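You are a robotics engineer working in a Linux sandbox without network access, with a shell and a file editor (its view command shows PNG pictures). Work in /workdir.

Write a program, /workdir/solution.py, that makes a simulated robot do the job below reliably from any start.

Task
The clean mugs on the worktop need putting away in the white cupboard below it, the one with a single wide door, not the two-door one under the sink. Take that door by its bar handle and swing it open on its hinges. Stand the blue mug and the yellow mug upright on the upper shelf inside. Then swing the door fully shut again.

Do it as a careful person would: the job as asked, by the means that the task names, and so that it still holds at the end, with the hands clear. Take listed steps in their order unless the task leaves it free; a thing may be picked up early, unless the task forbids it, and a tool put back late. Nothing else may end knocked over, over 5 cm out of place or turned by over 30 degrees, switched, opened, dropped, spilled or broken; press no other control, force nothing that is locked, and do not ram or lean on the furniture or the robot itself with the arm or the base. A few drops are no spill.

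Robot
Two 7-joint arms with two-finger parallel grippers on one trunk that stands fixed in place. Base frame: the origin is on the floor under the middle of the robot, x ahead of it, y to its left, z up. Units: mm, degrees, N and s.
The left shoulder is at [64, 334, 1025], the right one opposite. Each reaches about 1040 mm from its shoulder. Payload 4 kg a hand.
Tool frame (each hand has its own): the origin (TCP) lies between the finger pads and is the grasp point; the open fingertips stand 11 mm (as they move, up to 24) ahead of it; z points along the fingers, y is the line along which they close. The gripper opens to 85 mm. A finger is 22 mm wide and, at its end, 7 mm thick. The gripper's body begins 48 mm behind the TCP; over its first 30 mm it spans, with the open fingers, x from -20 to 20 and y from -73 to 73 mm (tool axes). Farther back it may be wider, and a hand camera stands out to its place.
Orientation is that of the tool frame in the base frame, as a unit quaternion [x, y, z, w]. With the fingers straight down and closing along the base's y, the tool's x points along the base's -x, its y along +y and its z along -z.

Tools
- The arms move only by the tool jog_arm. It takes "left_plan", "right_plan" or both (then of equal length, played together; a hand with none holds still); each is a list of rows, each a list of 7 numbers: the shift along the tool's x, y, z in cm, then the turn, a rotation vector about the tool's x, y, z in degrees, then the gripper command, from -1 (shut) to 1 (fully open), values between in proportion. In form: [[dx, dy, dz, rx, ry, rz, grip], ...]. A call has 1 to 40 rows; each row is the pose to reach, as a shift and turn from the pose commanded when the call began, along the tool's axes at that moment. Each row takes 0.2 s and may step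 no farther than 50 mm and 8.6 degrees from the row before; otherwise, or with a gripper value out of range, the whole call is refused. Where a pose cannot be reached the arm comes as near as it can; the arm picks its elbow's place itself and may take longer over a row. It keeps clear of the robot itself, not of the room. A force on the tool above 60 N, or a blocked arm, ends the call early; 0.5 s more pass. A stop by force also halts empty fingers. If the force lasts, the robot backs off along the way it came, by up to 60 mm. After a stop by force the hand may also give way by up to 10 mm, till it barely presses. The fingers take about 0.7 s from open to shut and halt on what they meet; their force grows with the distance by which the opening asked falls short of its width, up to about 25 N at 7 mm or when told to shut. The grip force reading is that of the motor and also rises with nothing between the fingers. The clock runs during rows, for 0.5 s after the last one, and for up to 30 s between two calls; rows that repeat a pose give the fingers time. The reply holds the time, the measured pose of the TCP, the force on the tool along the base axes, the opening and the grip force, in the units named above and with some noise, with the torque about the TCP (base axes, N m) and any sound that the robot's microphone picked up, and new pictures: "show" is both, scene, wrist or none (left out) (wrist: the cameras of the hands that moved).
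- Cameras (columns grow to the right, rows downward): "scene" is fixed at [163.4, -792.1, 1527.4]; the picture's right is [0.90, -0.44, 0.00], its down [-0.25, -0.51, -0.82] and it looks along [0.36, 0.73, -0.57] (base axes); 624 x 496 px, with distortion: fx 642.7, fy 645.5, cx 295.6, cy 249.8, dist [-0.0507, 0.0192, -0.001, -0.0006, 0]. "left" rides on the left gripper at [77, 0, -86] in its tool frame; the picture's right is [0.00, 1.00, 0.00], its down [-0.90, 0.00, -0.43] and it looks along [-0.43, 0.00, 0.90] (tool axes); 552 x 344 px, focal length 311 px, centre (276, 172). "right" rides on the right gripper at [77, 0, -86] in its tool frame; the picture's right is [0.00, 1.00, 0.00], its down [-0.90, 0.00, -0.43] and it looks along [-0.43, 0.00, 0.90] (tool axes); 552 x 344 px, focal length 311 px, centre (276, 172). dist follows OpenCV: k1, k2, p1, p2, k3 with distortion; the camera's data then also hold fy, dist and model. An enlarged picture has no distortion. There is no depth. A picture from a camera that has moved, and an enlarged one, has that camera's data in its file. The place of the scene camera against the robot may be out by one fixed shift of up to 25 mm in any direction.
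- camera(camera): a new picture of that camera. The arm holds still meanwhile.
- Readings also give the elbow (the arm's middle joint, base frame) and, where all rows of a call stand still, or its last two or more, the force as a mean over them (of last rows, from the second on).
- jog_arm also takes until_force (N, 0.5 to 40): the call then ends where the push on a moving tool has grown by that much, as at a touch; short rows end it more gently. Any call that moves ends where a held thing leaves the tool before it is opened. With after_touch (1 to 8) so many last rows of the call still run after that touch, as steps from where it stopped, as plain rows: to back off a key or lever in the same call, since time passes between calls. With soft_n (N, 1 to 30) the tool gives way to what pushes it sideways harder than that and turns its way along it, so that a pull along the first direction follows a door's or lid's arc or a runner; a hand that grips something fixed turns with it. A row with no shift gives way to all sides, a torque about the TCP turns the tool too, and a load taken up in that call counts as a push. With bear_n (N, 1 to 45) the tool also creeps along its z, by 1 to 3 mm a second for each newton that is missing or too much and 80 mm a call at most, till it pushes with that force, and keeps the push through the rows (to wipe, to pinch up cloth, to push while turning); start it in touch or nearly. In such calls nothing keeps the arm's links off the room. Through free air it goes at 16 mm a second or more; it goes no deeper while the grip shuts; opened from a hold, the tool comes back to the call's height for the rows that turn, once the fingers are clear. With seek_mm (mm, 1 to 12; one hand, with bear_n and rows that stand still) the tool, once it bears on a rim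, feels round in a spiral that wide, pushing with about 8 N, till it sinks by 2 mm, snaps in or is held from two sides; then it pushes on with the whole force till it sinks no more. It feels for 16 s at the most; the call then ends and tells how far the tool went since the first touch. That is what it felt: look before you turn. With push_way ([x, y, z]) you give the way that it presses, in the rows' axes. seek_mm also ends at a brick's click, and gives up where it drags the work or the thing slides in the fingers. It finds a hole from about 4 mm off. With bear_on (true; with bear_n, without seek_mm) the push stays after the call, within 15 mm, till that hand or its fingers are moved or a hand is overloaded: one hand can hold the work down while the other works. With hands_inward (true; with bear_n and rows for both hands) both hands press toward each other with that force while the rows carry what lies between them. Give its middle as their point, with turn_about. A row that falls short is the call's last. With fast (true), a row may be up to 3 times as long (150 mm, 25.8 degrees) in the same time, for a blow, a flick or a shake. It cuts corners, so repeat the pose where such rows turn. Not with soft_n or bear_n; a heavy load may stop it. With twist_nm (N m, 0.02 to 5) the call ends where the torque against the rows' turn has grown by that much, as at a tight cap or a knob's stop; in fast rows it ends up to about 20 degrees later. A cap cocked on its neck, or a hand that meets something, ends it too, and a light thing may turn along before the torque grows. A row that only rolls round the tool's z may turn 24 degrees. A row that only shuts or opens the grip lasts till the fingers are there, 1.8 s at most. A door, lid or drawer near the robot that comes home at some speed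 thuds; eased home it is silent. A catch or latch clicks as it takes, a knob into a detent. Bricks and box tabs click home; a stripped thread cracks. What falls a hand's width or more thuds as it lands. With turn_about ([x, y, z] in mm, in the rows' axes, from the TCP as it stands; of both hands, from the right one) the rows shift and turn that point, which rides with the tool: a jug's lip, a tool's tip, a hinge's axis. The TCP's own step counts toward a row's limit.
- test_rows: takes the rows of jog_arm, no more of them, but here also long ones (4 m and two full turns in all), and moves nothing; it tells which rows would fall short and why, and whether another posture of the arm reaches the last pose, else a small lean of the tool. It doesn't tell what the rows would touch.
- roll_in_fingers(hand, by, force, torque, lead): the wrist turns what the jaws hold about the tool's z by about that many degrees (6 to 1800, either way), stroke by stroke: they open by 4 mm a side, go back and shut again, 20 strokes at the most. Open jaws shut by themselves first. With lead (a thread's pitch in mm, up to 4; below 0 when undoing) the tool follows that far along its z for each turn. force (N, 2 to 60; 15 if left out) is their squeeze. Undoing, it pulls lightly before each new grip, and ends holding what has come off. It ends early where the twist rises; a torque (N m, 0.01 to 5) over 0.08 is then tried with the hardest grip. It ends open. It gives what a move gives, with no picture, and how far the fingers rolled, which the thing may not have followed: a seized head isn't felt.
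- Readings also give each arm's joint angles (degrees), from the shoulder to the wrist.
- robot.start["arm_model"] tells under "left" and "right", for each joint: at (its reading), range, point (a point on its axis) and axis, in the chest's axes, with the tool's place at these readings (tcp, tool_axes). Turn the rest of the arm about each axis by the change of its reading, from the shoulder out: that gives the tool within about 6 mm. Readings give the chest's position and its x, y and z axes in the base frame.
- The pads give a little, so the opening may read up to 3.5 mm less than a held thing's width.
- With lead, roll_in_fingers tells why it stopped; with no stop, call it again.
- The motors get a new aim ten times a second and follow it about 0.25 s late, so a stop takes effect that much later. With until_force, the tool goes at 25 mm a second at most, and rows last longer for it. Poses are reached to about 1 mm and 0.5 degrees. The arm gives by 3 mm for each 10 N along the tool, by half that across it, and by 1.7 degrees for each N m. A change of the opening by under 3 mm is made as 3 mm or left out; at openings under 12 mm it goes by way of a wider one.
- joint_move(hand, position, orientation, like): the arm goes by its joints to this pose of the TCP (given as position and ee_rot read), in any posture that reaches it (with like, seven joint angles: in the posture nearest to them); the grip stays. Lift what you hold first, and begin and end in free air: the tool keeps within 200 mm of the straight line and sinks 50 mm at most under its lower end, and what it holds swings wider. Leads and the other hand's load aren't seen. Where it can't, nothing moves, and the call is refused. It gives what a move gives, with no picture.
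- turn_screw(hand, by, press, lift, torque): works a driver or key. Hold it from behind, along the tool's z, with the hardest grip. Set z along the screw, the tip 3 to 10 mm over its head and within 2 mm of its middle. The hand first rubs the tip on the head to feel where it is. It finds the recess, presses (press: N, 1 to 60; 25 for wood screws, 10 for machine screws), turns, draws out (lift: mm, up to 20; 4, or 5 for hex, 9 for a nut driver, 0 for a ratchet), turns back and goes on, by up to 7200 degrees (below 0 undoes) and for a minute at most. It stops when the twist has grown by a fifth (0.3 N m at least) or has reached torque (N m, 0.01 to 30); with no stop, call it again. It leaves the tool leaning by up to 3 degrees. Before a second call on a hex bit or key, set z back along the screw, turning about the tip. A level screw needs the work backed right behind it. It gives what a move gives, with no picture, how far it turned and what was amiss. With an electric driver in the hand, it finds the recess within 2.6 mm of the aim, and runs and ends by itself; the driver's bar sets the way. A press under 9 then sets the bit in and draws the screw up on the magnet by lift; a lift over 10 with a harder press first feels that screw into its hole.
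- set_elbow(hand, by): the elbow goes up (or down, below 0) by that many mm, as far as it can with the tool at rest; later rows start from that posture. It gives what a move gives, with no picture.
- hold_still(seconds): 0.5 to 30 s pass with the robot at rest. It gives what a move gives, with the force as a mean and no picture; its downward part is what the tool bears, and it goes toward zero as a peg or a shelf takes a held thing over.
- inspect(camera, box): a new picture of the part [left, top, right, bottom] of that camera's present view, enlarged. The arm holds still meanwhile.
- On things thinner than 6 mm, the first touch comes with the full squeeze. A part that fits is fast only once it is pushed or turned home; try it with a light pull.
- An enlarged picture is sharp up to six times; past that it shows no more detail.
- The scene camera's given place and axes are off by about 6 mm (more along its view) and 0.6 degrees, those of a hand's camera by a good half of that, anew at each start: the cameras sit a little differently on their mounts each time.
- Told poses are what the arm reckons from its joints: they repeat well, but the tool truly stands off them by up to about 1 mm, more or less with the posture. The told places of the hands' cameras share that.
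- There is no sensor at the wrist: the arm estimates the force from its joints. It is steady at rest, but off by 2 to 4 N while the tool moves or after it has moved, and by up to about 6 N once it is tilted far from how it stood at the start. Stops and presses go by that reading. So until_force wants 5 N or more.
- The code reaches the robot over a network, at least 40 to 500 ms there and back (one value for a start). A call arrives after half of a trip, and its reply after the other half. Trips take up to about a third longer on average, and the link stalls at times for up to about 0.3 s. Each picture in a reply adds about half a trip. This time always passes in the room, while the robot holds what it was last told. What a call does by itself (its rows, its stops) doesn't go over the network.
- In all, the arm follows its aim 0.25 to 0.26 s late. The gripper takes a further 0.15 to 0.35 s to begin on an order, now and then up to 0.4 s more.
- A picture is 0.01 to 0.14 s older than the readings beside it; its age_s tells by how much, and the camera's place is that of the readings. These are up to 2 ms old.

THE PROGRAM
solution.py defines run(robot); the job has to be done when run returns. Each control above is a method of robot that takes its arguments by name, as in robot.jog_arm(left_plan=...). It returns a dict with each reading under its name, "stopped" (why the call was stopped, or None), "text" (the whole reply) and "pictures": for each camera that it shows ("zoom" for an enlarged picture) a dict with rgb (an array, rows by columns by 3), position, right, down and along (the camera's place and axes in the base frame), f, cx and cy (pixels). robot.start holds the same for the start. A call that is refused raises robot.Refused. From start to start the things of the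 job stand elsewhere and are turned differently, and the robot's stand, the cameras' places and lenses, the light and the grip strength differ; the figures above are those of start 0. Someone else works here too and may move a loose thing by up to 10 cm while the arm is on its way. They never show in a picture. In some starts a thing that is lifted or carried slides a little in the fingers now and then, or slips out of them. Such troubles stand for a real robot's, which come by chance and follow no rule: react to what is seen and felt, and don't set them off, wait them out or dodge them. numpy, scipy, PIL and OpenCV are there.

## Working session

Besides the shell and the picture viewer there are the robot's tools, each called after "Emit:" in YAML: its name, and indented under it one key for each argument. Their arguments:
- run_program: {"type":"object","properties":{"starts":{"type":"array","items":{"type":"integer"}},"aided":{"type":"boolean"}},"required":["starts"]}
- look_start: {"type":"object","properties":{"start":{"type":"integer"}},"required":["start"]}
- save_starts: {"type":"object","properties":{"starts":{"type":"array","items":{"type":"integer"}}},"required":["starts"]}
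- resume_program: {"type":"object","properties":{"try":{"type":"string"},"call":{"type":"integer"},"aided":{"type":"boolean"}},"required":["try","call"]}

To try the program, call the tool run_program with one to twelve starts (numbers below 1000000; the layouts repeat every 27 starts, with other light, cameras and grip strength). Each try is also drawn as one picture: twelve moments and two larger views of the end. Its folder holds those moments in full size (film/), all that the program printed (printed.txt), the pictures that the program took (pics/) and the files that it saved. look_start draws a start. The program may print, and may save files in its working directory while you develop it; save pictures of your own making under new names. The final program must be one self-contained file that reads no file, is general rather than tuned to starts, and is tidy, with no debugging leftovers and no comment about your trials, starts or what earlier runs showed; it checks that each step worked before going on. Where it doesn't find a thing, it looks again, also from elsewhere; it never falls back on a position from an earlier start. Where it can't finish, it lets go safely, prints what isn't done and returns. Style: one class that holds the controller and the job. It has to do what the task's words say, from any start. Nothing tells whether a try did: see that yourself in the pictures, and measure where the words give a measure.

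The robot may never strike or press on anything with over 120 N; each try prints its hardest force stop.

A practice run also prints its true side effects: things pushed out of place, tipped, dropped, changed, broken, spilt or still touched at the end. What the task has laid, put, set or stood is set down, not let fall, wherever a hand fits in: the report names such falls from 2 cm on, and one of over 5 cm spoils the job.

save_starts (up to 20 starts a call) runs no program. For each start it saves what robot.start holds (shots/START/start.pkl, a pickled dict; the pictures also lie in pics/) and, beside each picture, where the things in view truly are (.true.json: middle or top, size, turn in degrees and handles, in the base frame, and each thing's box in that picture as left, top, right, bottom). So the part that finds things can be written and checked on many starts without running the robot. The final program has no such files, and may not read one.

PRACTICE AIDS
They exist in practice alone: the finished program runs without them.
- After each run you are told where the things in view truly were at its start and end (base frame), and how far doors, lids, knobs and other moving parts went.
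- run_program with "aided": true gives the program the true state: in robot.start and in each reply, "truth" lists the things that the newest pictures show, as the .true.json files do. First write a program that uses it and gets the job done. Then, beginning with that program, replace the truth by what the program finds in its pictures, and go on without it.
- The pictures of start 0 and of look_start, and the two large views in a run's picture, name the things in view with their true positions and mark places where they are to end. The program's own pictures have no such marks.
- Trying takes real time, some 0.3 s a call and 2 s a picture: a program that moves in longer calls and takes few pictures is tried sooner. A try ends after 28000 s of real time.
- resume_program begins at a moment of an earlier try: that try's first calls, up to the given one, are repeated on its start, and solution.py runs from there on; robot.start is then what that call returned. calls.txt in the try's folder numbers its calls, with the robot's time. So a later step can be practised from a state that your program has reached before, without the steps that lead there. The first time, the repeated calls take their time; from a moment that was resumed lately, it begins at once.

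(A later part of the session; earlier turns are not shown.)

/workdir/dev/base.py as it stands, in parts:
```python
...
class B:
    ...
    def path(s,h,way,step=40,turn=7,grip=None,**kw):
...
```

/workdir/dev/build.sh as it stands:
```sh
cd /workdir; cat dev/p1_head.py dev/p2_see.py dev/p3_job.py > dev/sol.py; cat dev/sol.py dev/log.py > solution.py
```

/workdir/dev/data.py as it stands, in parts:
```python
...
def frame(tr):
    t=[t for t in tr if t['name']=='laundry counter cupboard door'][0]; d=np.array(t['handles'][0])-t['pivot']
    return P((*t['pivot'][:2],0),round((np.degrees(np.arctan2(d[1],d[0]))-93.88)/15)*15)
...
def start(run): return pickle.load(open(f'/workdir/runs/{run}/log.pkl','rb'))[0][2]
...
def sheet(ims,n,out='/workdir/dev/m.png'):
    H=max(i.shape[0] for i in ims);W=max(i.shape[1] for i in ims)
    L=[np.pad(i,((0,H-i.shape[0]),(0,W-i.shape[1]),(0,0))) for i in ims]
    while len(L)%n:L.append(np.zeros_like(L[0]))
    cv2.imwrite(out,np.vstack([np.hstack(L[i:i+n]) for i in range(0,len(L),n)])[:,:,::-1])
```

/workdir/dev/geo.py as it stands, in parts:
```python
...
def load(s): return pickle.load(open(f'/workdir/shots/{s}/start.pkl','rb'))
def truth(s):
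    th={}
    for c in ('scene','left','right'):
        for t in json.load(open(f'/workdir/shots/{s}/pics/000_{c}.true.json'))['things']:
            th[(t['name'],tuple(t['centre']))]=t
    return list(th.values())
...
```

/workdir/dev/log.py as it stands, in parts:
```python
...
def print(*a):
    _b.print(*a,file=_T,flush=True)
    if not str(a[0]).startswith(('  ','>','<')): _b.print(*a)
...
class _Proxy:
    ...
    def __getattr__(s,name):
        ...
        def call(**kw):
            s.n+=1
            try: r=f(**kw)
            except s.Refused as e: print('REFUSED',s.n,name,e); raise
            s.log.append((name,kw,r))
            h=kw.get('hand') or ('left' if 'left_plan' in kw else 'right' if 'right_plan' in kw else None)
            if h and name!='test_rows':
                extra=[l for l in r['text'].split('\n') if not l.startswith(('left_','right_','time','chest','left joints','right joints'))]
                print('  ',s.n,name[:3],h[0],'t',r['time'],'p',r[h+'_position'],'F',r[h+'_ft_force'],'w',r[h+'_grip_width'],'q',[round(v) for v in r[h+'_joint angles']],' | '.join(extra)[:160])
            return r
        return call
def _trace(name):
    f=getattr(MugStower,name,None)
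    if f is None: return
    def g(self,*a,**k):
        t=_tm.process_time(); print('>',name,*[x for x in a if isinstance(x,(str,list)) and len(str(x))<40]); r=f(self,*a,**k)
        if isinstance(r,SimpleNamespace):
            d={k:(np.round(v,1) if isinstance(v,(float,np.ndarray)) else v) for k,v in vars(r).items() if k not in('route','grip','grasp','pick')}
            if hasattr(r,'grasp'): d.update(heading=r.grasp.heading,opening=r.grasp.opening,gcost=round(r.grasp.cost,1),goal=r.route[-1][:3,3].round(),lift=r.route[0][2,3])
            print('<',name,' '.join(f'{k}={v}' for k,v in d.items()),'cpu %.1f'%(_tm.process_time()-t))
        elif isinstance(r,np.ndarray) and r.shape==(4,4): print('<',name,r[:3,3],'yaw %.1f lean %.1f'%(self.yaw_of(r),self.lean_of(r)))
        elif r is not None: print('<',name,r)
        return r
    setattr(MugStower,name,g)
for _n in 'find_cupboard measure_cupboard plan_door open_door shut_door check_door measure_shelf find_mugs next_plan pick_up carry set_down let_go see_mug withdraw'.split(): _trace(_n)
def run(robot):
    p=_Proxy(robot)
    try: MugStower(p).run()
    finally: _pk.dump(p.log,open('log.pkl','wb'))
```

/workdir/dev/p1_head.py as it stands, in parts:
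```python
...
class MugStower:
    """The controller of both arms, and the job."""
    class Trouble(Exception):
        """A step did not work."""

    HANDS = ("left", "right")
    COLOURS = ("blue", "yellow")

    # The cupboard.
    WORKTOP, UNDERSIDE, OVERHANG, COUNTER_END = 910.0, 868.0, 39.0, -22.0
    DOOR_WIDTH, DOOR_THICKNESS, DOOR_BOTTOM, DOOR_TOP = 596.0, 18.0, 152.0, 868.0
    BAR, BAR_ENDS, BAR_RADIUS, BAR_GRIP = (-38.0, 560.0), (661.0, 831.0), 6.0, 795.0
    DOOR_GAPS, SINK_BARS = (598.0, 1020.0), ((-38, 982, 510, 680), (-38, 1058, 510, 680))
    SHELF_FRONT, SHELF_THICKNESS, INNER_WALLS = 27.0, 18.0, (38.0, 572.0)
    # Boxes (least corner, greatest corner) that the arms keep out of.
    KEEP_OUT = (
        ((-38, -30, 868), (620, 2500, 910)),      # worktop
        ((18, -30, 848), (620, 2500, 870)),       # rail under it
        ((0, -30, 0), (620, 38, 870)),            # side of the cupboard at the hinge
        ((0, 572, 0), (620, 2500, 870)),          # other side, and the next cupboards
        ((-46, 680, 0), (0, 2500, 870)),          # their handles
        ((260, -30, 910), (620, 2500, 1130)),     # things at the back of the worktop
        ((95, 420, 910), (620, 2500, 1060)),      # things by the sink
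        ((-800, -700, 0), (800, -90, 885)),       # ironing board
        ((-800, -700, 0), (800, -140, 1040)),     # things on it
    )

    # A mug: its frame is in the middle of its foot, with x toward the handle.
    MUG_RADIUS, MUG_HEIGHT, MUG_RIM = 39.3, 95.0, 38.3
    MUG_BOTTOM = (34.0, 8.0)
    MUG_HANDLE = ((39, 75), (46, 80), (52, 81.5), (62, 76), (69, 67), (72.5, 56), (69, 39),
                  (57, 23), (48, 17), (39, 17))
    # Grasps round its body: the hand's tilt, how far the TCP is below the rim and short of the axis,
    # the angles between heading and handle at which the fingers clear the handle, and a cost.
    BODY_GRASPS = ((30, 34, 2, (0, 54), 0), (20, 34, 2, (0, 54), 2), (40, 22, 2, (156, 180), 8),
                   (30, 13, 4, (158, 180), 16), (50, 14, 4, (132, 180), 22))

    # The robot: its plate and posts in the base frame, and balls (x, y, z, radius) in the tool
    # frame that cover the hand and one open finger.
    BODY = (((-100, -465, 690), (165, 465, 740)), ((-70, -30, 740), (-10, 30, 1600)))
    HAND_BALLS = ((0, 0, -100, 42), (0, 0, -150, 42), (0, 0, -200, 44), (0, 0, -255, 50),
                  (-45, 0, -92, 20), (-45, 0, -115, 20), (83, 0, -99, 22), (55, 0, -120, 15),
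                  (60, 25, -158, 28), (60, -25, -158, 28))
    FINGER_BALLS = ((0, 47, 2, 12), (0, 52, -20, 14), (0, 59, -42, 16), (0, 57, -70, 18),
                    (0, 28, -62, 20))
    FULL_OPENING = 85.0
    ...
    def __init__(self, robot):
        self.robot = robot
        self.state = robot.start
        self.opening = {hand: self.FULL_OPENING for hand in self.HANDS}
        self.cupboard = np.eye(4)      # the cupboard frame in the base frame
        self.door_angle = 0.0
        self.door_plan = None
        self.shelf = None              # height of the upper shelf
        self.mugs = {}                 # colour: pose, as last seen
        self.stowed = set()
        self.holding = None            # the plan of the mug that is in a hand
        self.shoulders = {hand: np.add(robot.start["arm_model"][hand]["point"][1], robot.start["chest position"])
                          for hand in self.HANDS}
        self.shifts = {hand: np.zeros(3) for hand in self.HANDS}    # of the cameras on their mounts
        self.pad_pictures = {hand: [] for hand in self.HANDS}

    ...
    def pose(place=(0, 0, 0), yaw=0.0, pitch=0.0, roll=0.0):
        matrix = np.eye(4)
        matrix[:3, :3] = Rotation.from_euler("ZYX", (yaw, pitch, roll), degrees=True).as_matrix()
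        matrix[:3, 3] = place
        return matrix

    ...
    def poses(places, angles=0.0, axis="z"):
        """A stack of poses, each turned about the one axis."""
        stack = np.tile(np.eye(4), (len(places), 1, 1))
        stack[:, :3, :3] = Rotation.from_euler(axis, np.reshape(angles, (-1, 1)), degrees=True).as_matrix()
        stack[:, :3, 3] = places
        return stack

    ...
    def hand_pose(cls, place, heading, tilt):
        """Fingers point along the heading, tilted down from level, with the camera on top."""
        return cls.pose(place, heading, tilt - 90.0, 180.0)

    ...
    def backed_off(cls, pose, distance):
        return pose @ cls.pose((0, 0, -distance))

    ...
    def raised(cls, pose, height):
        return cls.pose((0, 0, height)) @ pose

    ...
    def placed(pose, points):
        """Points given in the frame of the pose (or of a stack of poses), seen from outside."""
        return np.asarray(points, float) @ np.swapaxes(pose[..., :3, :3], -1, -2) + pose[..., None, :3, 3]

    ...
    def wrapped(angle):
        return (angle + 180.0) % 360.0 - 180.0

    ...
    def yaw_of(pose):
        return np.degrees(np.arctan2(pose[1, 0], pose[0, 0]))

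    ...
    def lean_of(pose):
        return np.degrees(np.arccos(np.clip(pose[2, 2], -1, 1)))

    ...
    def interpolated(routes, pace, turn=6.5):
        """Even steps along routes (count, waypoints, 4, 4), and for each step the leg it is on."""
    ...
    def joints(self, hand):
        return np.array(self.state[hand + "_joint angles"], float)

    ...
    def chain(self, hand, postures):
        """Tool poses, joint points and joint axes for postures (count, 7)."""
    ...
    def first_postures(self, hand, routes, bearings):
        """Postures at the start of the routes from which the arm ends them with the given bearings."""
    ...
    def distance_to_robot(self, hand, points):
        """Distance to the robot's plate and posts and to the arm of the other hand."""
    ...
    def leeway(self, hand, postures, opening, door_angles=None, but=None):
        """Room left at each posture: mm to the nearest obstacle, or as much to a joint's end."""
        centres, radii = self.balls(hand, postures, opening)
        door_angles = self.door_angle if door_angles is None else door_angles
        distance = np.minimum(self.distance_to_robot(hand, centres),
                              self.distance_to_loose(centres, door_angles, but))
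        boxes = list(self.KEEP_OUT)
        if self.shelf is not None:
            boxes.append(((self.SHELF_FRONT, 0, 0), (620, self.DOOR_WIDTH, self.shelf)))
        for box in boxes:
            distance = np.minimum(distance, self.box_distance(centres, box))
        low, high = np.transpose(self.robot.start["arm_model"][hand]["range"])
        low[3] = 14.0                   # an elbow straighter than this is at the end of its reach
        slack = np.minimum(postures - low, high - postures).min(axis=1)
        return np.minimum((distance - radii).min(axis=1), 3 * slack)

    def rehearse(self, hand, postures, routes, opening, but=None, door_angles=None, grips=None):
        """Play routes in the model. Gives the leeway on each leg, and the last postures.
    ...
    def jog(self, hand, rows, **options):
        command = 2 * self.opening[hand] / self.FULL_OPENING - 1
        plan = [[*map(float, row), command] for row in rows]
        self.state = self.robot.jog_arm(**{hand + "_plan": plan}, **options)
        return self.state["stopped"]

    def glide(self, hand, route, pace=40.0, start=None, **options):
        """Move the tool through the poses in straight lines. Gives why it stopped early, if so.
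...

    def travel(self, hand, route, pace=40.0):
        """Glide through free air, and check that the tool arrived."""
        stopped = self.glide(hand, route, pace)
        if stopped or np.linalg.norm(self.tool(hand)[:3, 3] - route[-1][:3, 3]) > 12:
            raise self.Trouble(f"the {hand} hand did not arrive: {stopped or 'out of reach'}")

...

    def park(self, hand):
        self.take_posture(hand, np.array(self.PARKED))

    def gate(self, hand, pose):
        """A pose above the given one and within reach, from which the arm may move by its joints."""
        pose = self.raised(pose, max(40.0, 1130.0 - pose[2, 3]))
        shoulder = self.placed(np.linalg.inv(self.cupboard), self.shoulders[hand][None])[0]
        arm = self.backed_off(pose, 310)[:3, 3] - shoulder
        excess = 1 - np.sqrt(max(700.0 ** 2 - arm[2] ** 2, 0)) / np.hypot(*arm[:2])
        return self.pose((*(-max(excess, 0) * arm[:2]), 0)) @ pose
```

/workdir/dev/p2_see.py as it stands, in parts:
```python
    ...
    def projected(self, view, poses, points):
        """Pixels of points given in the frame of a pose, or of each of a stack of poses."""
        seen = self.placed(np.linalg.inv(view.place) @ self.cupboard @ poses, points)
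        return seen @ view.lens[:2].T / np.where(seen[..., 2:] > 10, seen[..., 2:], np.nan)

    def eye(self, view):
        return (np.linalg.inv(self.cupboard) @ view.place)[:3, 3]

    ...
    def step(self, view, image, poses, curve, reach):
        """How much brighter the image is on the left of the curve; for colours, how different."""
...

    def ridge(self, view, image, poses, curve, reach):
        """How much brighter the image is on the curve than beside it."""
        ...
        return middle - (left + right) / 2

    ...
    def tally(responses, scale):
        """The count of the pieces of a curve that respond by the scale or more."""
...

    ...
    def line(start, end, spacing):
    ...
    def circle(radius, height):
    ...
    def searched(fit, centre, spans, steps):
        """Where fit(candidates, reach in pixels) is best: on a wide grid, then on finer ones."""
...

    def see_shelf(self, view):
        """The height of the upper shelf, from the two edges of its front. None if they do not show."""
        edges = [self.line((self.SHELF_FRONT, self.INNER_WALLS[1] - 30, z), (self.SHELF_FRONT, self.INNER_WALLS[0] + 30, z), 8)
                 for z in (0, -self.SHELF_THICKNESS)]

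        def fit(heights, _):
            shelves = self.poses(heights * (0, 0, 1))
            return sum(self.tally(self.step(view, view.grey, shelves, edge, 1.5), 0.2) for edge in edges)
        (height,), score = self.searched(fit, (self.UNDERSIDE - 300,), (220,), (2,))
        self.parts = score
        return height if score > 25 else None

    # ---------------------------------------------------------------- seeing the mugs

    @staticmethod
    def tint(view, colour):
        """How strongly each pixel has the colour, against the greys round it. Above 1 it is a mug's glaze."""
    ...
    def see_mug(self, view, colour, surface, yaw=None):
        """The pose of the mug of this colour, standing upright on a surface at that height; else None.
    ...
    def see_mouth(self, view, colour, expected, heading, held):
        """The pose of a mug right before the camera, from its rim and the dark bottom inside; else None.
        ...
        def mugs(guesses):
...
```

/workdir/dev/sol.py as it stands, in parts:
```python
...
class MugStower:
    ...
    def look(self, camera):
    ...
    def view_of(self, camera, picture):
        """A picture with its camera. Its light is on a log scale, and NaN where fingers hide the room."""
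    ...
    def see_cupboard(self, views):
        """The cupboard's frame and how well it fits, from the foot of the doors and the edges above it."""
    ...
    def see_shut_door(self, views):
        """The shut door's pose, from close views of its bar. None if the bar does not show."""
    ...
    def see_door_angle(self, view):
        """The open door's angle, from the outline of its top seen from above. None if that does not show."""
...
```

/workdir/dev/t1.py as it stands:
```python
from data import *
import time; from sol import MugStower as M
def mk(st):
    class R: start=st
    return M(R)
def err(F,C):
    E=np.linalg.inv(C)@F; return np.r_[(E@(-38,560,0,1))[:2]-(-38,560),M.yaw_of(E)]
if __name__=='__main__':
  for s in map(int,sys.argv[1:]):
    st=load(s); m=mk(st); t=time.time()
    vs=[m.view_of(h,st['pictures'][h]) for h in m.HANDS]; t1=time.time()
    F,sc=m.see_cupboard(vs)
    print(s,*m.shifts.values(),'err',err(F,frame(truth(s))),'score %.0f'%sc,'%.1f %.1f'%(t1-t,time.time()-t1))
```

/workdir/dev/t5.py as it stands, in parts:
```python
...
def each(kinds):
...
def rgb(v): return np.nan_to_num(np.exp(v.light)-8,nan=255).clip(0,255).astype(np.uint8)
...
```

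View /workdir/runs/008_start8/film.png

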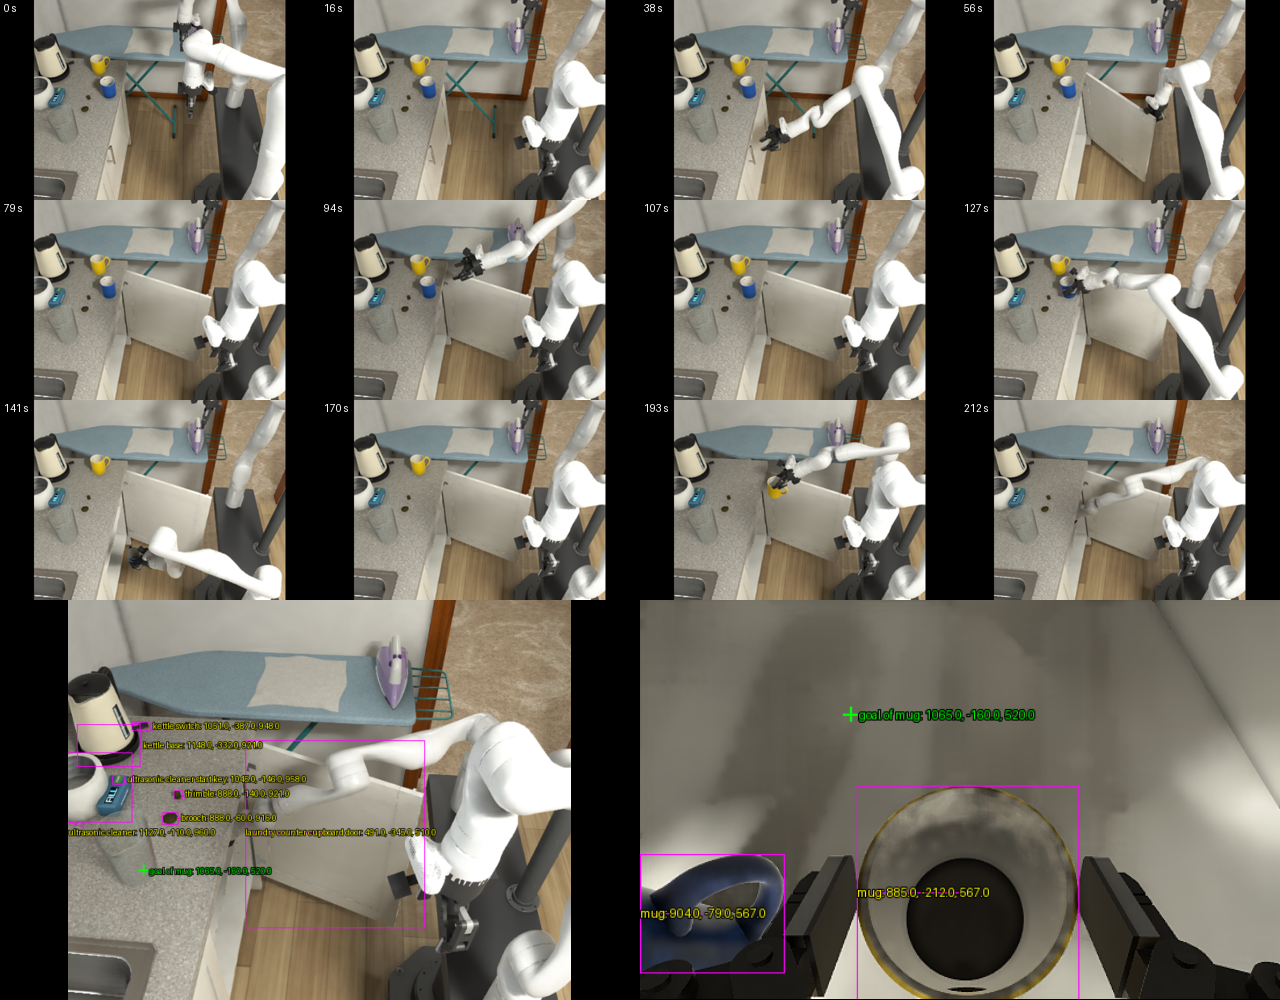

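```bash
cd /workdir/dev; cat > t12.py <<'EOF'
from t5 import *
R=[]
for run,n,lab,m,h,v,tr in each(('see_mug',)):
    tool=m.tool(h); ms=mugs(tr,m.cupboard); q,t=min(ms,key=lambda q:np.linalg.norm(q[0][:3,3]+(0,0,70)-tool[:3,3]))
    hd=np.degrees(np.arctan2(tool[1,2],tool[0,2])); d=np.linalg.norm(q[:3,3]+(0,0,70)-tool[:3,3]); col=lab[2]
    if d<50:
        g=m.see_mouth(v,col,m.pose((3,-2,0))@q,hd,False)
        print(run,n,'zero',round(m.state[h+'_grip_width']),None if g is None else g[:2,3]-q[:2,3],np.array(m.parts))
    elif d>90 and tool[2,3]>900:
        o=[c for c in m.COLOURS if c!=col][0]; g=m.see_mug(v,o,910)
        if g is not None:
            q=min(ms,key=lambda q:np.linalg.norm(q[0][:3,3]-g[:3,3]))[0]
            print(run,n,'   other',o,np.r_[g[:3,3]-q[:3,3],m.wrapped(m.yaw_of(g)-m.yaw_of(q))],'%.2f %.0f'%(m.overlap,m.rim))
m.cupboard=np.eye(4); print(m.chain('left',np.array([m.PARKED]))[0][0].round(2)*10, m.chain('right',np.array([m.PARKED]))[0][0].round(2)*10)
print(start(RUNS[0])['arm_model']['left']['range'])
EOF
python t12.py; cat > t13.py <<'EOF'
from t5 import *
ims=[]
for run,n,lab,m,h,v,tr in each(('measure_shelf',)):
    z=m.see_shelf(v); print(run,z,round(m.parts),m.eye(v))
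    im=rgb(v)
    for zz in (520,502):
        p=m.projected(v,np.eye(4),[(27,y,zz) for y in range(60,560,50)])
        for u,w in p: cv2.circle(im,(int(round(u)),int(round(w))),1,(255,0,0),-1)
    ims.append(im)
sheet(ims,3)
EOF
python t13.py
```

```text
007_start1 38 zero 85 [-0.8  0. ] [19.7  0. ]
007_start1 66 zero 36 [-1.   0.5] [25.2  0. ]
007_start1 85 zero 36 [ 0.1 -1.1] [23.7  0. ]
007_start1 107 zero 85 [ 0.9 -1.5] [17.9  0. ]
008_start0 38 zero 85 [ 2.5 -2.1] [32.1  0. ]
008_start0 66 zero 85 [ 0.6 -0.7] [20.7  0. ]
008_start2 37 zero 85 [ 0.7 -1.6] [24.  0.]
008_start2 65 zero 85 [ 0.4 -4.4] [28.9  0. ]
008_start3 34    other yellow [-3.8  7.1  0.3 -2. ] 0.84 16
008_start3 38 zero 85 [ 0.7 -1. ] [23.7  0. ]
008_start3 66 zero 85 [-0.2  1. ] [22.2  0. ]
008_start4 34    other blue [-3.5 -2.   0.3 -2. ] 0.94 19
008_start4 38 zero 85 [ 1.2 -1.2] [20.1  0. ]
008_start4 66 zero 85 [-0.5 -0.7] [19.4  0. ]
008_start5 34    other blue [-1.2 -3.   0.3  1. ] 0.90 41
008_start5 38 zero 85 [2.3 0. ] [26.2  0. ]
008_start5 66 zero 85 [ 0.6 -2.1] [24.6  0. ]
008_start8 37 zero 85 [ 2.4 -1.4] [30.5  0. ]
008_start8 65 zero 85 [ 0.2 -1.2] [17.9  0. ]
008_start13 34    other yellow [-3.4  2.6  0.3 -8. ] 0.84 19
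008_start13 42    other yellow [-2.4  3.5  0.3 -4. ] 0.83 19
008_start13 46 zero 85 [-0.4  0.1] [21.  0.]
008_start13 74 zero 85 [-0.3  1.2] [20.4  0. ]
008_start15 38 zero 85 [ 0.8 -1. ] [21.4  0. ]
008_start15 66 zero 36 [-0.4 -1.4] [29.9  0. ]
008_start15 88 zero 85 [ 1.5 -1.7] [23.1  0. ]
[[    9.6     2.6     1.2  2935.5]
 [    2.6    -9.7     0.3  3913. ]
 [    1.2    -0.     -9.9 12467.8]
 [    0.      0.      0.     10. ]] [[    9.6    -2.6     1.2  2936.5]
 [   -2.6    -9.7    -0.3 -3911.3]
 [    1.2    -0.     -9.9 12468.4]
 [    0.      0.      0.     10. ]]
[[-175.0, 175.0], [-126.0, 126.0], [-175.0, 175.0], [2.0, 145.0], [-175.0, 175.0], [-117.0, 117.0], [-175.0, 175.0]]
007_start1 520.75 77 [-190.2  331.9  859.5]
008_start0 527.75 47 [-195.6  329.6  864.3]
008_start2 528.0 73 [-194.5  326.9  863.7]
008_start3 526.25 81 [-191.2  329.   858.6]
008_start4 None 21 [-189.9  330.   857.1]
008_start5 528.0 52 [-197.7  327.4  868.1]
008_start8 525.25 42 [-193.5  331.4  865. ]
008_start13 527.0 80 [-194.8  327.6  862.5]
008_start15 None 22 [-198.1  325.2  868.3]
```

View /workdir/dev/m.png

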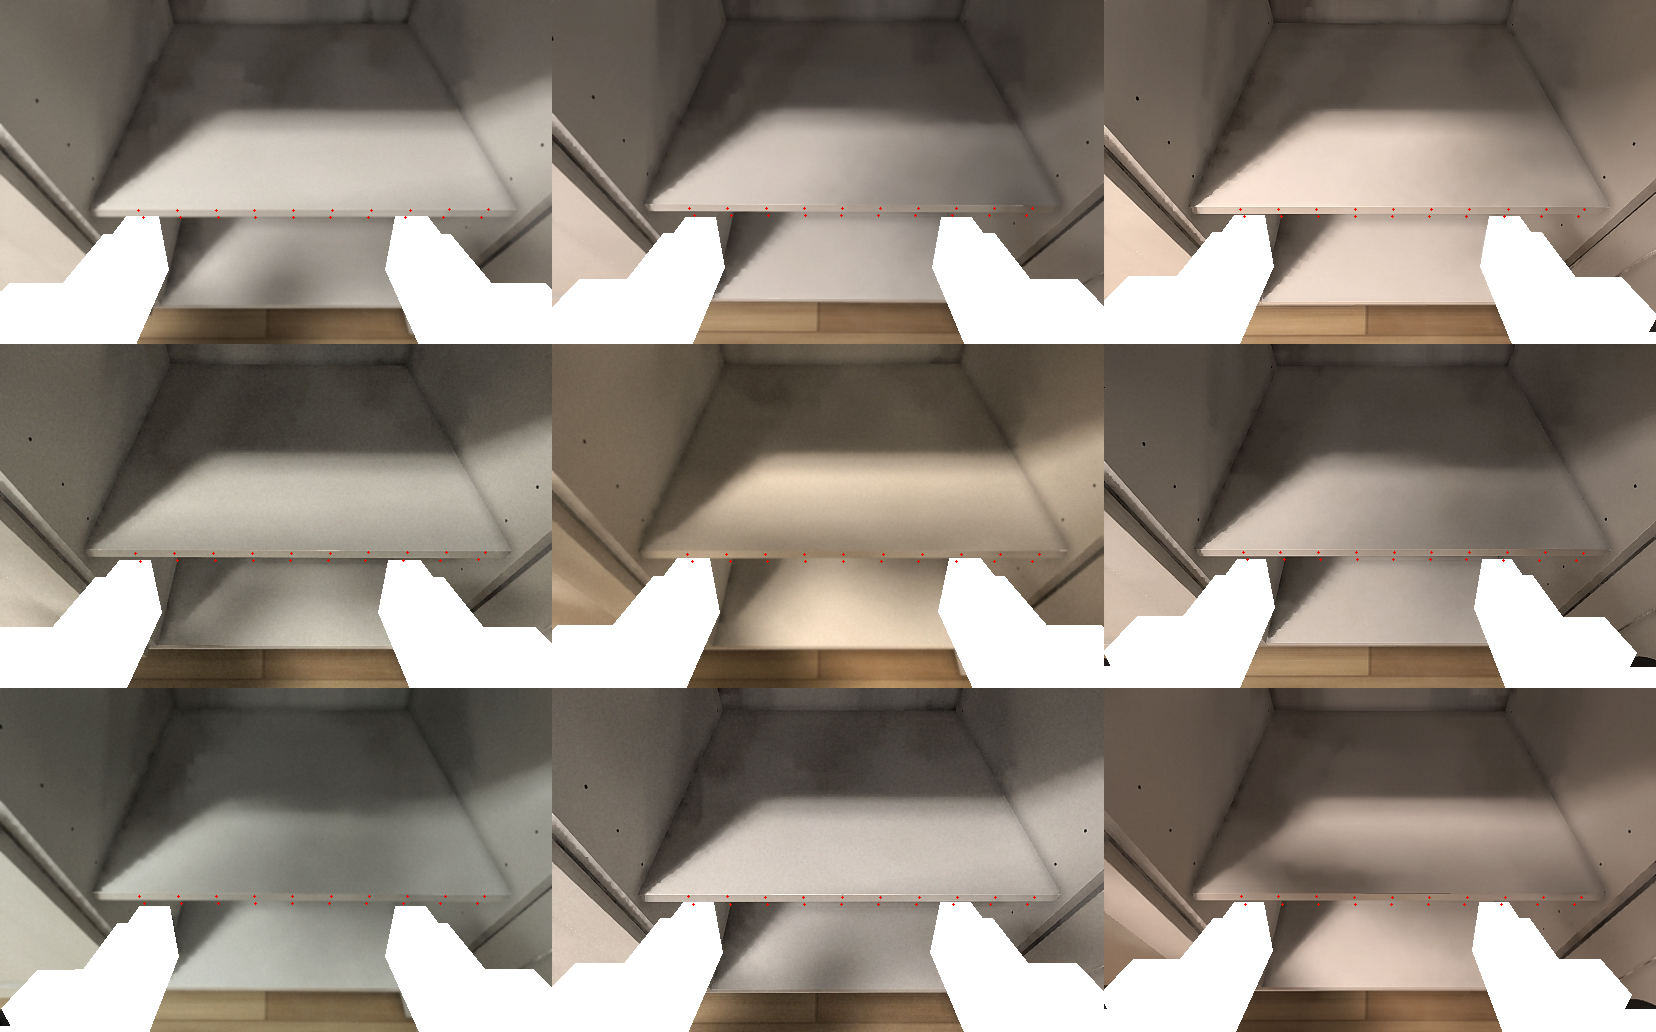

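```bash
cd /workdir/dev; cat > t14.py <<'EOF'
from t5 import *
V=[(run,m,v) for run,n,lab,m,h,v,tr in each(('measure_shelf',))]
import pickle
for run,m,v in V:
    out=[]
    for y0 in (38,572):
        ys=np.arange(-30,31.); L=m.line((80,y0,520),(450,y0,520),6)
        s=m.tally(-m.ridge(v,v.grey,m.poses(ys[:,None]*(0,1,0)),L,3),0.06); out+=[y0+ys[s.argmax()],s.max()]
    xs=np.arange(10,50.); E=[m.line((0,542,z),(0,68,z),8) for z in (520,502)]
    P=m.poses(xs[:,None]*(1,0,0))
    s=[m.tally(m.step(v,v.grey,P,e,1.5),0.1) for e in E]
    print(run,np.array(out),'front',[(xs[q.argmax()],round(q.max())) for q in s],xs[(s[0]+s[1]).argmax()])
EOF
python t14.py
```

```text
007_start1 [ 22.   58.8 572.   60.5] front [(np.float64(27.0), 52), (np.float64(39.0), 51)] 27.0
008_start0 [ 15.   59.8 570.   60.6] front [(np.float64(21.0), 55), (np.float64(33.0), 55)] 32.0
008_start2 [ 26.   59.8 578.   61.2] front [(np.float64(22.0), 53), (np.float64(33.0), 56)] 32.0
008_start3 [ 23.   60.6 578.   61.4] front [(np.float64(21.0), 58), (np.float64(32.0), 60)] 31.0
008_start4 [ 17.   59.4 573.   60.7] front [(np.float64(23.0), 23), (np.float64(33.0), 21)] 30.0
008_start5 [ 19.   60.7 576.   61.8] front [(np.float64(23.0), 54), (np.float64(35.0), 53)] 32.0
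008_start8 [ 21.   60.4 574.   59.6] front [(np.float64(20.0), 48), (np.float64(31.0), 48)] 30.0
008_start13 [ 23.   58.8 577.   57.8] front [(np.float64(29.0), 56), (np.float64(41.0), 56)] 32.0
008_start15 [ 24.   60.  579.   61.6] front [(np.float64(23.0), 33), (np.float64(34.0), 31)] 23.0
```

```bash
cd /workdir/dev; python - <<'EOF'
s=open('p2_see.py').read()
a=s.index('    def see_shelf'); b=s.index('    # ---------------------------------------------------------------- seeing the mugs')
s=s[:a]+'''    def see_shelf(self, view):
        """The height of the upper shelf, from its front and the dark seams at its sides; else None."""
        right, left = self.INNER_WALLS
        seams = [self.line((80, y, 0), (450, y, 0), 6) for y in (right, left)]
        edges = [self.line((self.SHELF_FRONT, left - 40, z), (self.SHELF_FRONT, right + 40, z), 8)
                 for z in (0, -self.SHELF_THICKNESS)]

        def fit(places, _):
            shelves = self.poses(places)
            return (sum(self.tally(-self.ridge(view, view.grey, shelves, seam, 3), 0.25) for seam in seams)
                    + sum(self.tally(self.step(view, view.grey, shelves, edge, 1.5), 0.2) for edge in edges))
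        place, score = self.searched(fit, (0, 0, self.UNDERSIDE - 300), (0, 15, 220), (0, 3, 2))
        self.parts = score
        return place[2] if score > 60 else None

'''+s[b:]
open('p2_see.py','w').write(s)
s=open('p1_head.py').read()
s=s.replace("SHELF_FRONT, SHELF_THICKNESS, INNER_WALLS = 27.0, 18.0, (38.0, 572.0)","SHELF_FRONT, SHELF_THICKNESS, INNER_WALLS = 31.0, 18.0, (21.0, 575.0)")
open('p1_head.py','w').write(s)
EOF
sh build.sh; cd dev 2>/dev/null; python t6.py s
```

```text
[(np.float64(515.75), 136), (np.float64(520.75), 114), (np.float64(521.0), 140), (np.float64(520.25), 156), (np.float64(521.75), 86), (np.float64(522.0), 133), (np.float64(519.5), 107), (np.float64(520.75), 152), (np.float64(525.5), 74)]
```

```bash
cd /workdir/dev; cp p3_job.py p3_job_old.py; python - <<'EOF'
s=open('p1_head.py').read()
s=s.replace('''        ((-800, -700, 0), (800, -140, 1040)),     # things on it
    )
''','''        ((-800, -700, 0), (800, -140, 1040)),     # things on it
    )
    MUG_ZONE = ((-80, -30, 910), (260, 420, 1010))    # kept out of until the mugs have been seen
    OUTSIDE = -150.0                                  # the x at which a hand passes the worktop's edge
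    # Stations to look from: the hand's tilt, and places that serve alike.
    SHELF_STATIONS = ((25, ((-150, 330, 760), (-150, 400, 760), (-150, 330, 850), (-150, 400, 850))),
                      (20, ((-150, 260, 700), (-150, 400, 700), (-150, 450, 720))),
                      (35, ((-150, 430, 820), (-150, 260, 820), (-150, 340, 880))))
    WORKTOP_STATIONS = ((40, ((-110, 170, 1190), (-110, 220, 1190), (-70, 170, 1190), (-70, 220, 1190))),
                        (55, ((-30, 330, 1170), (-70, 330, 1170), (-70, 280, 1170))),
                        (55, ((-30, 60, 1170), (-70, 60, 1170), (-70, 110, 1170))))
''')
s=s.replace('''        boxes = list(self.KEEP_OUT)
''','''        boxes = list(self.KEEP_OUT) + ([] if self.mugs else [self.MUG_ZONE])
''')
s=s.replace('''        self.door_angle = 0.0
        self.door_plan = None
''','''        self.shut_door = None          # the same, as measured before the door was opened
        self.door_angle = 0.0
        self.door_plan = None
        self.door_shut = True
''') if 0 else s
s=s.replace('''        self.holding = None            # the plan of the mug that is in a hand
''','')
a=s.index('    def travel'); b=s.index('    def park')
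s=s[:a]+'''    def arrives(self, hand, route, pace):
        """Glide through free air. Tells whether the tool got to the route's end."""
        stopped = self.glide(hand, route, pace)
        return not stopped and np.linalg.norm(self.tool(hand)[:3, 3] - route[-1][:3, 3]) < 12

    def travel(self, hand, route, pace=40.0):
        if not self.arrives(hand, route, pace):
            raise self.Trouble(f"the {hand} hand did not arrive: {self.state['stopped'] or 'out of reach'}")

    def set_opening(self, hand, opening):
        self.opening[hand] = opening
        self.jog(hand, np.zeros((2, 6)))
        return self.state[hand + "_grip_width"]

    def move_joints(self, hand, posture, splits=2):
        """Go to the posture by the joints, in shorter stages if the robot refuses a long one."""
        goal = self.cupboard @ self.chain(hand, posture[None])[0][0]
        try:
            self.state = self.robot.joint_move(
                hand=hand, position=goal[:3, 3].tolist(), like=posture.tolist(),
                orientation=Rotation.from_matrix(goal[:3, :3]).as_quat().tolist())
        except self.robot.Refused:
            if not splits:
                raise
            for stage in ((self.joints(hand) + posture) / 2, posture):
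                self.move_joints(hand, stage, splits - 1)
        if self.state["stopped"]:
            raise self.Trouble(f"the {hand} arm was stopped: {self.state['stopped']}")

    def take_posture(self, hand, posture):
        """Go to a posture high above the furniture, by way of parking if the straight way is tight."""
        way = np.linspace(self.joints(hand), posture, 20)
        tight = self.leeway(hand, way, self.opening[hand])[2:-2].min() < 10
        for stage in [np.array(self.PARKED)] * int(tight) + [posture]:
            if np.abs(self.joints(hand) - stage).max() > 3:
                self.move_joints(hand, stage)

'''+s[b:]
s+='''
    def way_out(self, hand, tool, distance=110.0):
        """The poses by which the open hand withdraws and rises clear of the furniture."""
        back = self.backed_off(tool, distance)
        beyond = min(0.0, self.OUTSIDE - back[0, 3]) if tool[2, 3] < self.WORKTOP else 0.0
        outside = self.pose((beyond, 0, 0)) @ back
        return [back, outside, self.gate(hand, outside)]

    def withdraw(self, hand, distance=0.0):
        self.travel(hand, self.way_out(hand, self.tool(hand), distance), 30.0)

'''
open('p1_head.py','w').write(s)
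EOF
cat > p3_job.py <<'EOF'

    # ---------------------------------------------------------------- looking round

    def cupboard_guesses(self):
        """Take the cupboard's frame from the first pictures; then, each time, from more views."""
        views = [self.view_of(hand, self.robot.start["pictures"][hand]) for hand in self.HANDS]
        for roll in (-170.0, -140.0, 165.0, None):
            self.cupboard = np.eye(4)
            self.cupboard, score = self.see_cupboard(views)
            for hand in self.HANDS:
                self.park(hand)
            if score > 90:
                yield
            if roll is not None:
                for hand in self.HANDS:
                    self.move_joints(hand, np.array((*self.PARKED[:6], roll)))
                    views.append(self.look(hand))

    def views_from(self, hand, stations):
        """Views of the hand's camera, one from each of the stations that it can get to."""
        self.opening[hand] = self.FULL_OPENING
        for tilt, places in stations:
            options = list(itertools.product(places, (0, 15, -15, 30, -30), self.BEARINGS))
            goals = [self.hand_pose(place, heading, tilt) for place, heading, _ in options]
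            routes = np.array([[self.gate(hand, goal), goal] for goal in goals])
            firsts = self.first_postures(hand, routes, [bearing for _, _, bearing in options])
            room = self.rehearse(hand, firsts, routes, self.FULL_OPENING)[0][:, 0]
            best = np.argmax(np.minimum(room, 25) - 0.01 * np.arange(len(room)))
            if room[best] > 5:
                self.take_posture(hand, firsts[best])
                self.travel(hand, [goals[best]])
                view = self.look(hand)
                self.travel(hand, [routes[best, 0]])
                yield view

    def find_shelf(self, hand):
        for view in self.views_from(hand, self.SHELF_STATIONS):
            self.shelf = self.see_shelf(view)
            if self.shelf is not None:
                return
        raise self.Trouble("the upper shelf is not seen")

    def find_mugs(self, hand, colours):
        """Look for these mugs over the worktop, and for those that are not there on the shelf."""
        for surface, stations in ((self.WORKTOP, self.WORKTOP_STATIONS), (self.shelf, self.SHELF_STATIONS)):
            for view in self.views_from(hand, stations):
                for colour in set(colours) - set(self.mugs):
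                    self.note_mug(colour, self.see_mug(view, colour, surface))
                if set(colours) <= set(self.mugs):
                    return

    def note_mug(self, colour, seen):
        if seen is None:
            self.mugs.pop(colour, None)
        else:
            self.mugs[colour] = seen

    def is_stowed(self, colour):
        """Whether the mug was last seen upright, wholly on the shelf."""
        mug = self.mugs.get(colour)
        if mug is None or mug[2, 3] > self.UNDERSIDE:
            return False
        return self.placed(mug, ((0, 0, 0), (40, 0, 0)))[:, 0].min() > self.SHELF_FRONT + self.MUG_RADIUS

    # ---------------------------------------------------------------- the door

    def on_bar(self, style, angle):
        """The tool's pose on the bar. It starts flat under the worktop and steepens once clear."""
        share = np.clip((angle - 5.0) / 30.0, 0, 1)
        heading = style.shut_skew + (style.open_skew - style.shut_skew) * share
        hold = self.hand_pose((*self.BAR, self.BAR_GRIP), heading, 30.0 + (style.tilt - 30.0) * share)
        return self.pose(yaw=angle) @ hold

    def bar_views(self, style, distance=100.0):
        """Two poses from which the hand's camera sees the shut door's bar, from either side."""
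        return [self.pose((0, side, 0)) @ self.backed_off(self.on_bar(style, 0), distance) for side in (-55, 55)]

    def widest_door_angle(self, hand):
        """The door swings toward the robot and has to stop short of it."""
        angles = np.arange(0.0, 83.0)
        rim = [(x, y, z) for x, y in (self.BAR, (0, self.DOOR_WIDTH), (self.DOOR_THICKNESS, self.DOOR_WIDTH))
               for z in (720, 830)]
        points = self.placed(self.poses(np.zeros((len(angles), 3)), angles), rim)
        free = np.minimum.accumulate(self.distance_to_robot(hand, points).min(axis=1)) > 17
        return angles[free].max(initial=0.0)

    def door_plans(self, hand, from_here):
        """The ways for this hand to swing the door wide open, from a new posture or its present one."""
        styles = [SimpleNamespace(hand=hand, shut_skew=shut, open_skew=wide, tilt=tilt, bearing=bearing)
                  for shut, wide, tilt, bearing in itertools.product(
                      (0, -15, 15), (0, -15, 15), (70, 80, 88), [None] if from_here else self.BEARINGS)]
        routes = []
        for style in styles:
            views, shut = self.bar_views(style), self.on_bar(style, 0)
            lead = [self.tool(hand)] if from_here else [self.gate(hand, views[0]), *views]
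            routes.append([*lead, self.backed_off(shut, 80), shut])
        firsts = (np.tile(self.joints(hand), (len(styles), 1)) if from_here
                  else self.first_postures(hand, np.array(routes), [style.bearing for style in styles]))
        room, postures = self.rehearse(hand, firsts, np.array(routes), self.BAR_OPENING)
        angles = np.linspace(0, self.widest_door_angle(hand), 25)
        for span in zip(angles, angles[1:]):
            arcs = np.array([[self.on_bar(style, angle) for angle in span] for style in styles])
            swing, postures = self.rehearse(hand, postures, arcs, 25.0, door_angles=span)
            room = np.c_[room, swing]
            if span[1] < 50:
                continue
            exits = np.array([[hold, *self.way_out(hand, hold, 80)] for hold in arcs[:, 1]])
            leaving, _ = self.rehearse(hand, postures, exits, self.BAR_OPENING, door_angles=[span[1]] * 4)
            for style, first, along in zip(styles, firsts, np.c_[room, leaving]):
                if along.min() >= (4 if from_here else 8):
                    merit = (span[1] + 0.5 * min(along.min(), 20) + 0.1 * np.minimum(along, 30).mean()
                             - 0.05 * (abs(style.shut_skew) + abs(style.open_skew)))
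                    yield SimpleNamespace(**vars(style), posture=first, angle=span[1], merit=merit)

    def plan_door(self, hands, from_here=False):
        plans = [plan for hand in hands for plan in self.door_plans(hand, from_here)]
        return max(plans, key=lambda plan: plan.merit, default=None)

    def measure_shut_door(self, plan):
        """The pose of the door, shut or nearly, from close by or else from farther off; else None."""
        self.opening[plan.hand] = self.FULL_OPENING
        for distance in (100.0, 150.0):
            views = []
            for pose in self.bar_views(plan, distance):
                self.travel(plan.hand, [pose])
                views.append(self.look(plan.hand))
            door = self.see_shut_door(views)
            if door is not None:
                return door
        return None

    def reach_door(self):
        """Bring a hand before the bar and fix the cupboard's frame by it. Gives the plan for the door."""
        for _ in self.cupboard_guesses():
            plan = self.plan_door(self.HANDS)
            if plan is None:
                continue
            self.take_posture(plan.hand, plan.posture)
            door = self.measure_shut_door(plan)
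            if door is not None:
                self.cupboard = self.cupboard @ door
                plan = self.plan_door([plan.hand], from_here=True) or plan
                plan.angle, plan.cupboard = min(plan.angle, self.widest_door_angle(plan.hand)), self.cupboard
                return plan
            self.withdraw(plan.hand)
        raise self.Trouble("no cupboard door is found that an arm can swing")

    def before_bar(self, plan, distance=80.0):
        self.opening[plan.hand] = self.BAR_OPENING
        self.travel(plan.hand, [self.backed_off(self.on_bar(plan, self.door_angle), distance)])

    def check_door(self, plan):
        """From before the bar, see how far the door stands open. Tells whether that showed."""
        if self.door_angle < 2.5:
            self.cupboard = plan.cupboard
            door = self.measure_shut_door(plan)
            if door is not None:
                gap = self.BAR[0] - self.placed(door, [(*self.BAR, 0)])[0, 0]
                self.door_angle = np.degrees(max(gap, 0.0) / self.BAR[1])
            return door is not None
        for distance in (80.0, 110.0):
            self.before_bar(plan, distance)
            angle = self.see_door_angle(self.look(plan.hand))
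            if angle is not None:
                self.door_angle = max(angle, 0.0)
                return True
        return False

    def grip_bar(self, plan):
        """Close the fingers on the bar. Tells whether they hold it."""
        self.before_bar(plan)
        stopped = self.glide(plan.hand, [self.on_bar(plan, self.door_angle)], 10.0, until_force=12)
        return not stopped and abs(self.set_opening(plan.hand, 0.0) - 2 * self.BAR_RADIUS) < 4

    def leave_bar(self, plan):
        self.set_opening(plan.hand, self.BAR_OPENING)
        self.travel(plan.hand, [self.backed_off(self.tool(plan.hand), 80)], 20.0)

    def swing_door(self, plan, goal):
        """Lead the held bar along its arc, and fit the hinge to where the bar leads the hand.

        Gives the pose last commanded, or None if the door stuck or the bar left the fingers.
        """
        hand = plan.hand
        aim = self.cupboard @ self.tool(hand)
        while abs(goal - self.door_angle) > 0.01:
            reach, pace = (3.0, 4.0) if self.door_angle < 2 else (12.0, 16.0)
            angle = self.door_angle + np.clip(goal - self.door_angle, -reach, reach)
            arc = [self.on_bar(plan, between) for between in np.linspace(self.door_angle, angle, 5)[1:]]
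            stopped = self.glide(hand, arc, pace, np.linalg.inv(self.cupboard) @ aim)
            if abs(self.state[hand + "_grip_width"] - 2 * self.BAR_RADIUS) > 6:
                return None
            place = self.tool(hand)[:2, 3]
            if stopped:
                self.door_angle = np.degrees(np.arctan2(place[1], place[0]) - np.arctan2(*self.BAR[::-1]))
                return None
            aim, self.door_angle = self.cupboard @ arc[-1], angle
            astray = place * (1 - np.hypot(*self.BAR) / np.hypot(*place))
            self.cupboard = self.cupboard @ self.pose((*astray, 0))
        return np.linalg.inv(self.cupboard) @ aim

    def open_door(self):
        plan = self.door_plan = self.reach_door()
        for _ in range(4):
            if self.grip_bar(plan):
                self.door_shut = False
                self.swing_door(plan, plan.angle)
            self.leave_bar(plan)
            self.check_door(plan)
            if self.door_angle > plan.angle - 4:
                break
        self.withdraw(plan.hand)
        plan.posture = self.joints(plan.hand)
        self.park(plan.hand)
        if self.door_angle < 50:
            raise self.Trouble("the door would not open")

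    def shut_door(self):
        """Swing the door to and press it home, harder each time that it is not seen or heard to shut."""
        plan = self.door_plan
        self.take_posture(plan.hand, plan.posture)
        self.check_door(plan)
        for push in (20.0, 30.0, 40.0, 40.0):
            aim = self.swing_door(plan, min(1.5, self.door_angle)) if self.grip_bar(plan) else None
            clicked = False
            if aim is not None:
                self.glide(plan.hand, [self.pose((push / 2 + 2, 0, 0)) @ self.on_bar(plan, 0)], 3.0, aim,
                           until_force=push)
                clicked, self.door_angle = "click" in str(self.state.get("heard")), 0.0
            self.leave_bar(plan)
            seen = self.check_door(plan)
            self.door_shut = self.door_angle < (0.6 if clicked else 0.25) if seen else clicked
            if self.door_shut:
                break
        self.withdraw(plan.hand)
        self.park(plan.hand)

    # ---------------------------------------------------------------- planning for the mugs

    def body_grasps(self, mug):
        """Grasps round the body, with the handle ahead of the fingertips or under the palm."""
        grasps = []
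        for heading, (tilt, depth, short, (least, most), cost) in itertools.product(
                np.arange(-75.0, 76.0, 5.0), self.BODY_GRASPS):
            off = abs(self.wrapped(self.yaw_of(mug) - heading))
            if least <= off <= most:
                play = off - least if least else most - off
                axis = self.pose(mug[:3, 3] + (0, 0, self.MUG_HEIGHT - depth), heading)
                grasps.append(SimpleNamespace(
                    pose=axis @ self.hand_pose((-short, 0, 0), 0, tilt), heading=heading, handle=(least, most),
                    cost=cost + 0.3 * max(0, 20 - play), opening=self.FULL_OPENING, width=(72, 83), pinch=False))
        return grasps

    def rim_grasps(self, mug):
        """Pinches of the wall, on the side away from the handle."""
        grasps = []
        for heading, (tilt, depth, cost) in itertools.product(np.arange(-70.0, 71.0, 10.0), self.RIM_GRASPS):
            side = -np.sign(self.wrapped(self.yaw_of(mug) - heading)) or 1.0
            axis = self.pose(mug[:3, 3] + (0, 0, self.MUG_HEIGHT - depth), heading)
            grasps.append(SimpleNamespace(
                pose=axis @ self.hand_pose((0, 34 * side, 0), 0, tilt), heading=heading, handle=(0, 180),
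                cost=cost, opening=36.0, width=(4, 22), pinch=True))
        return grasps

    def ways_to_shelf(self, hand, mug, heading):
        """Routes of the mug to places on the shelf, each with its cost."""
        yaw, outside, depth = self.yaw_of(mug), self.OUTSIDE + 10, 125.0
        if mug[2, 3] < self.UNDERSIDE:
            for y, turn in itertools.product((0, -40, 40), (0, -20, 20)):
                goal = self.pose((depth, mug[1, 3] + y, mug[2, 3]), yaw + turn)
                yield [self.raised(mug, 18), self.raised(goal, 18), goal], 0.02 * abs(y) + 0.03 * abs(turn)
            return
        places = [170.0, 245.0, 395.0, 470.0]
        if any(map(self.is_stowed, self.COLOURS)):
            places.append(320.0)        # the first mug leaves the middle free for the second
        for lift, y, facing, slant in itertools.product((30.0, 125.0), places, (-30, -10, 10, 30), (0, 1)):
            turned = yaw + facing - heading
            entry = y - 0.6 * np.tan(np.radians(facing)) * (depth - outside)
            level = mug[2, 3] + lift
            drawn = (self.pose((outside, entry, level), turned) if slant
                     else self.pose((outside, mug[1, 3], level), yaw))
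            route = [self.raised(mug, lift), drawn, self.pose((outside, entry, level - 30), turned),
                     self.pose((outside, entry, self.shelf + 45), turned),
                     self.pose((depth, y, self.shelf + 40), turned), self.pose((depth, y, self.shelf), turned)]
            yield route, 0.05 * lift + 0.03 * abs(facing)

    def ways_to_turn(self, hand, mug, heading):
        """Routes that set the mug back on the worktop with its handle turned away from the arm."""
        shoulder = self.placed(np.linalg.inv(self.cupboard), self.shoulders[hand][None])[0]
        places = [mug[:2, 3]] + [(45.0, y) for y in (70.0, 130.0, 190.0, 250.0)]
        for (x, y), facing in itertools.product(places, np.arange(-70.0, 71.0, 10.0)):
            turned = self.yaw_of(mug) + facing - heading
            away = np.degrees(np.arctan2(y - shoulder[1], x - shoulder[0])) * 0.7
            goal = self.pose((x, y, mug[2, 3]), turned)
            if x > 0 and mug[2, 3] > self.UNDERSIDE:
                yield ([self.raised(mug, 18), self.raised(goal, 18), goal],
                       0.4 * max(30, abs(self.wrapped(turned - away))) + 0.01 * np.hypot(*(mug[:2, 3] - (x, y))))

    def way_in(self, hand, grasp):
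        """The poses that lead to the first look at a mug: before the grasp, with the fingers over its rim."""
        return self.way_out(hand, self.raised(grasp.pose, 12))[::-1]

    def plan_picks(self, hand, colour, grasps):
        """The best few ways for this hand to come at the mug."""
        picks = [SimpleNamespace(hand=hand, colour=colour, mug=self.mugs[colour], grasp=grasp, bearing=bearing)
                 for grasp in grasps for bearing in self.BEARINGS]
        routes = np.array([[*self.way_in(hand, pick.grasp), self.backed_off(pick.grasp.pose, 60), pick.grasp.pose]
                           for pick in picks])
        firsts = self.first_postures(hand, routes, [pick.bearing for pick in picks])
        room, lasts = self.rehearse(hand, firsts, routes, grasps[0].opening, but=colour)
        for pick, first, last, least in zip(picks, firsts, lasts, room.min(axis=1)):
            pick.posture, pick.at_mug, pick.room = first, last, least
            pick.grip = np.linalg.inv(pick.grasp.pose) @ pick.mug
            pick.cost = pick.grasp.cost + 0.05 * abs(pick.grasp.heading) + 0.02 * abs(pick.bearing[0])
        picks = [pick for pick in picks if pick.room >= 5]
        return sorted(picks, key=lambda pick: pick.cost - min(pick.room, 20))[:12]

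    def plan_transfer(self, colour, grasps, ways):
        """The best hand, grasp and route for a mug, or None."""
        mug, best = self.mugs[colour], None
        for hand in self.HANDS if grasps else ():
            plans = [SimpleNamespace(**{**vars(pick), "route": route, "cost": pick.cost + cost})
                     for pick in self.plan_picks(hand, colour, grasps)
                     for route, cost in ways(hand, mug, pick.grasp.heading)]
            plans.sort(key=lambda plan: plan.cost - min(plan.room, 20))
            while plans and (best is None or min(plans[0].room, 20) - plans[0].cost > best.merit + 1):
                batch, plans = plans[:120], plans[120:]
                grips = np.array([plan.grip for plan in batch])
                carries = np.array([[mug, *plan.route] for plan in batch]) @ np.linalg.inv(grips)[:, None]
                carrying, ends = self.rehearse(hand, np.array([plan.at_mug for plan in batch]), carries,
                                               grasps[0].opening, but=colour, grips=grips)
                exits = np.array([[tool, *self.way_out(hand, tool)] for tool in carries[:, -1]])
                leaving, _ = self.rehearse(hand, ends, exits, grasps[0].opening, but=colour)
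                for plan, least in zip(batch, np.c_[carrying, leaving].min(axis=1)):
                    plan.room = min(plan.room, least)
                    plan.merit = min(plan.room, 20) - plan.cost
                    if plan.room >= 5 and (best is None or plan.merit > best.merit):
                        best = plan
        return best

    def next_plan(self, colours):
        """For a mug that can go straight to the shelf; failing that, for one to be turned first."""
        for grasps, ways in ((self.body_grasps, self.ways_to_shelf), (self.body_grasps, self.ways_to_turn),
                             (self.rim_grasps, self.ways_to_turn)):
            plans = [self.plan_transfer(colour, grasps(self.mugs[colour]), ways) for colour in colours]
            if any(plans):
                return max(filter(None, plans), key=lambda plan: plan.merit)
        return None

    # ---------------------------------------------------------------- moving the mugs

    def still_suits(self, plan):
        """Look at the mugs from before the grasp. Tells whether they stand as the plan has them."""
        view, suits = self.look(plan.hand), True
        for colour, mug in list(self.mugs.items()):
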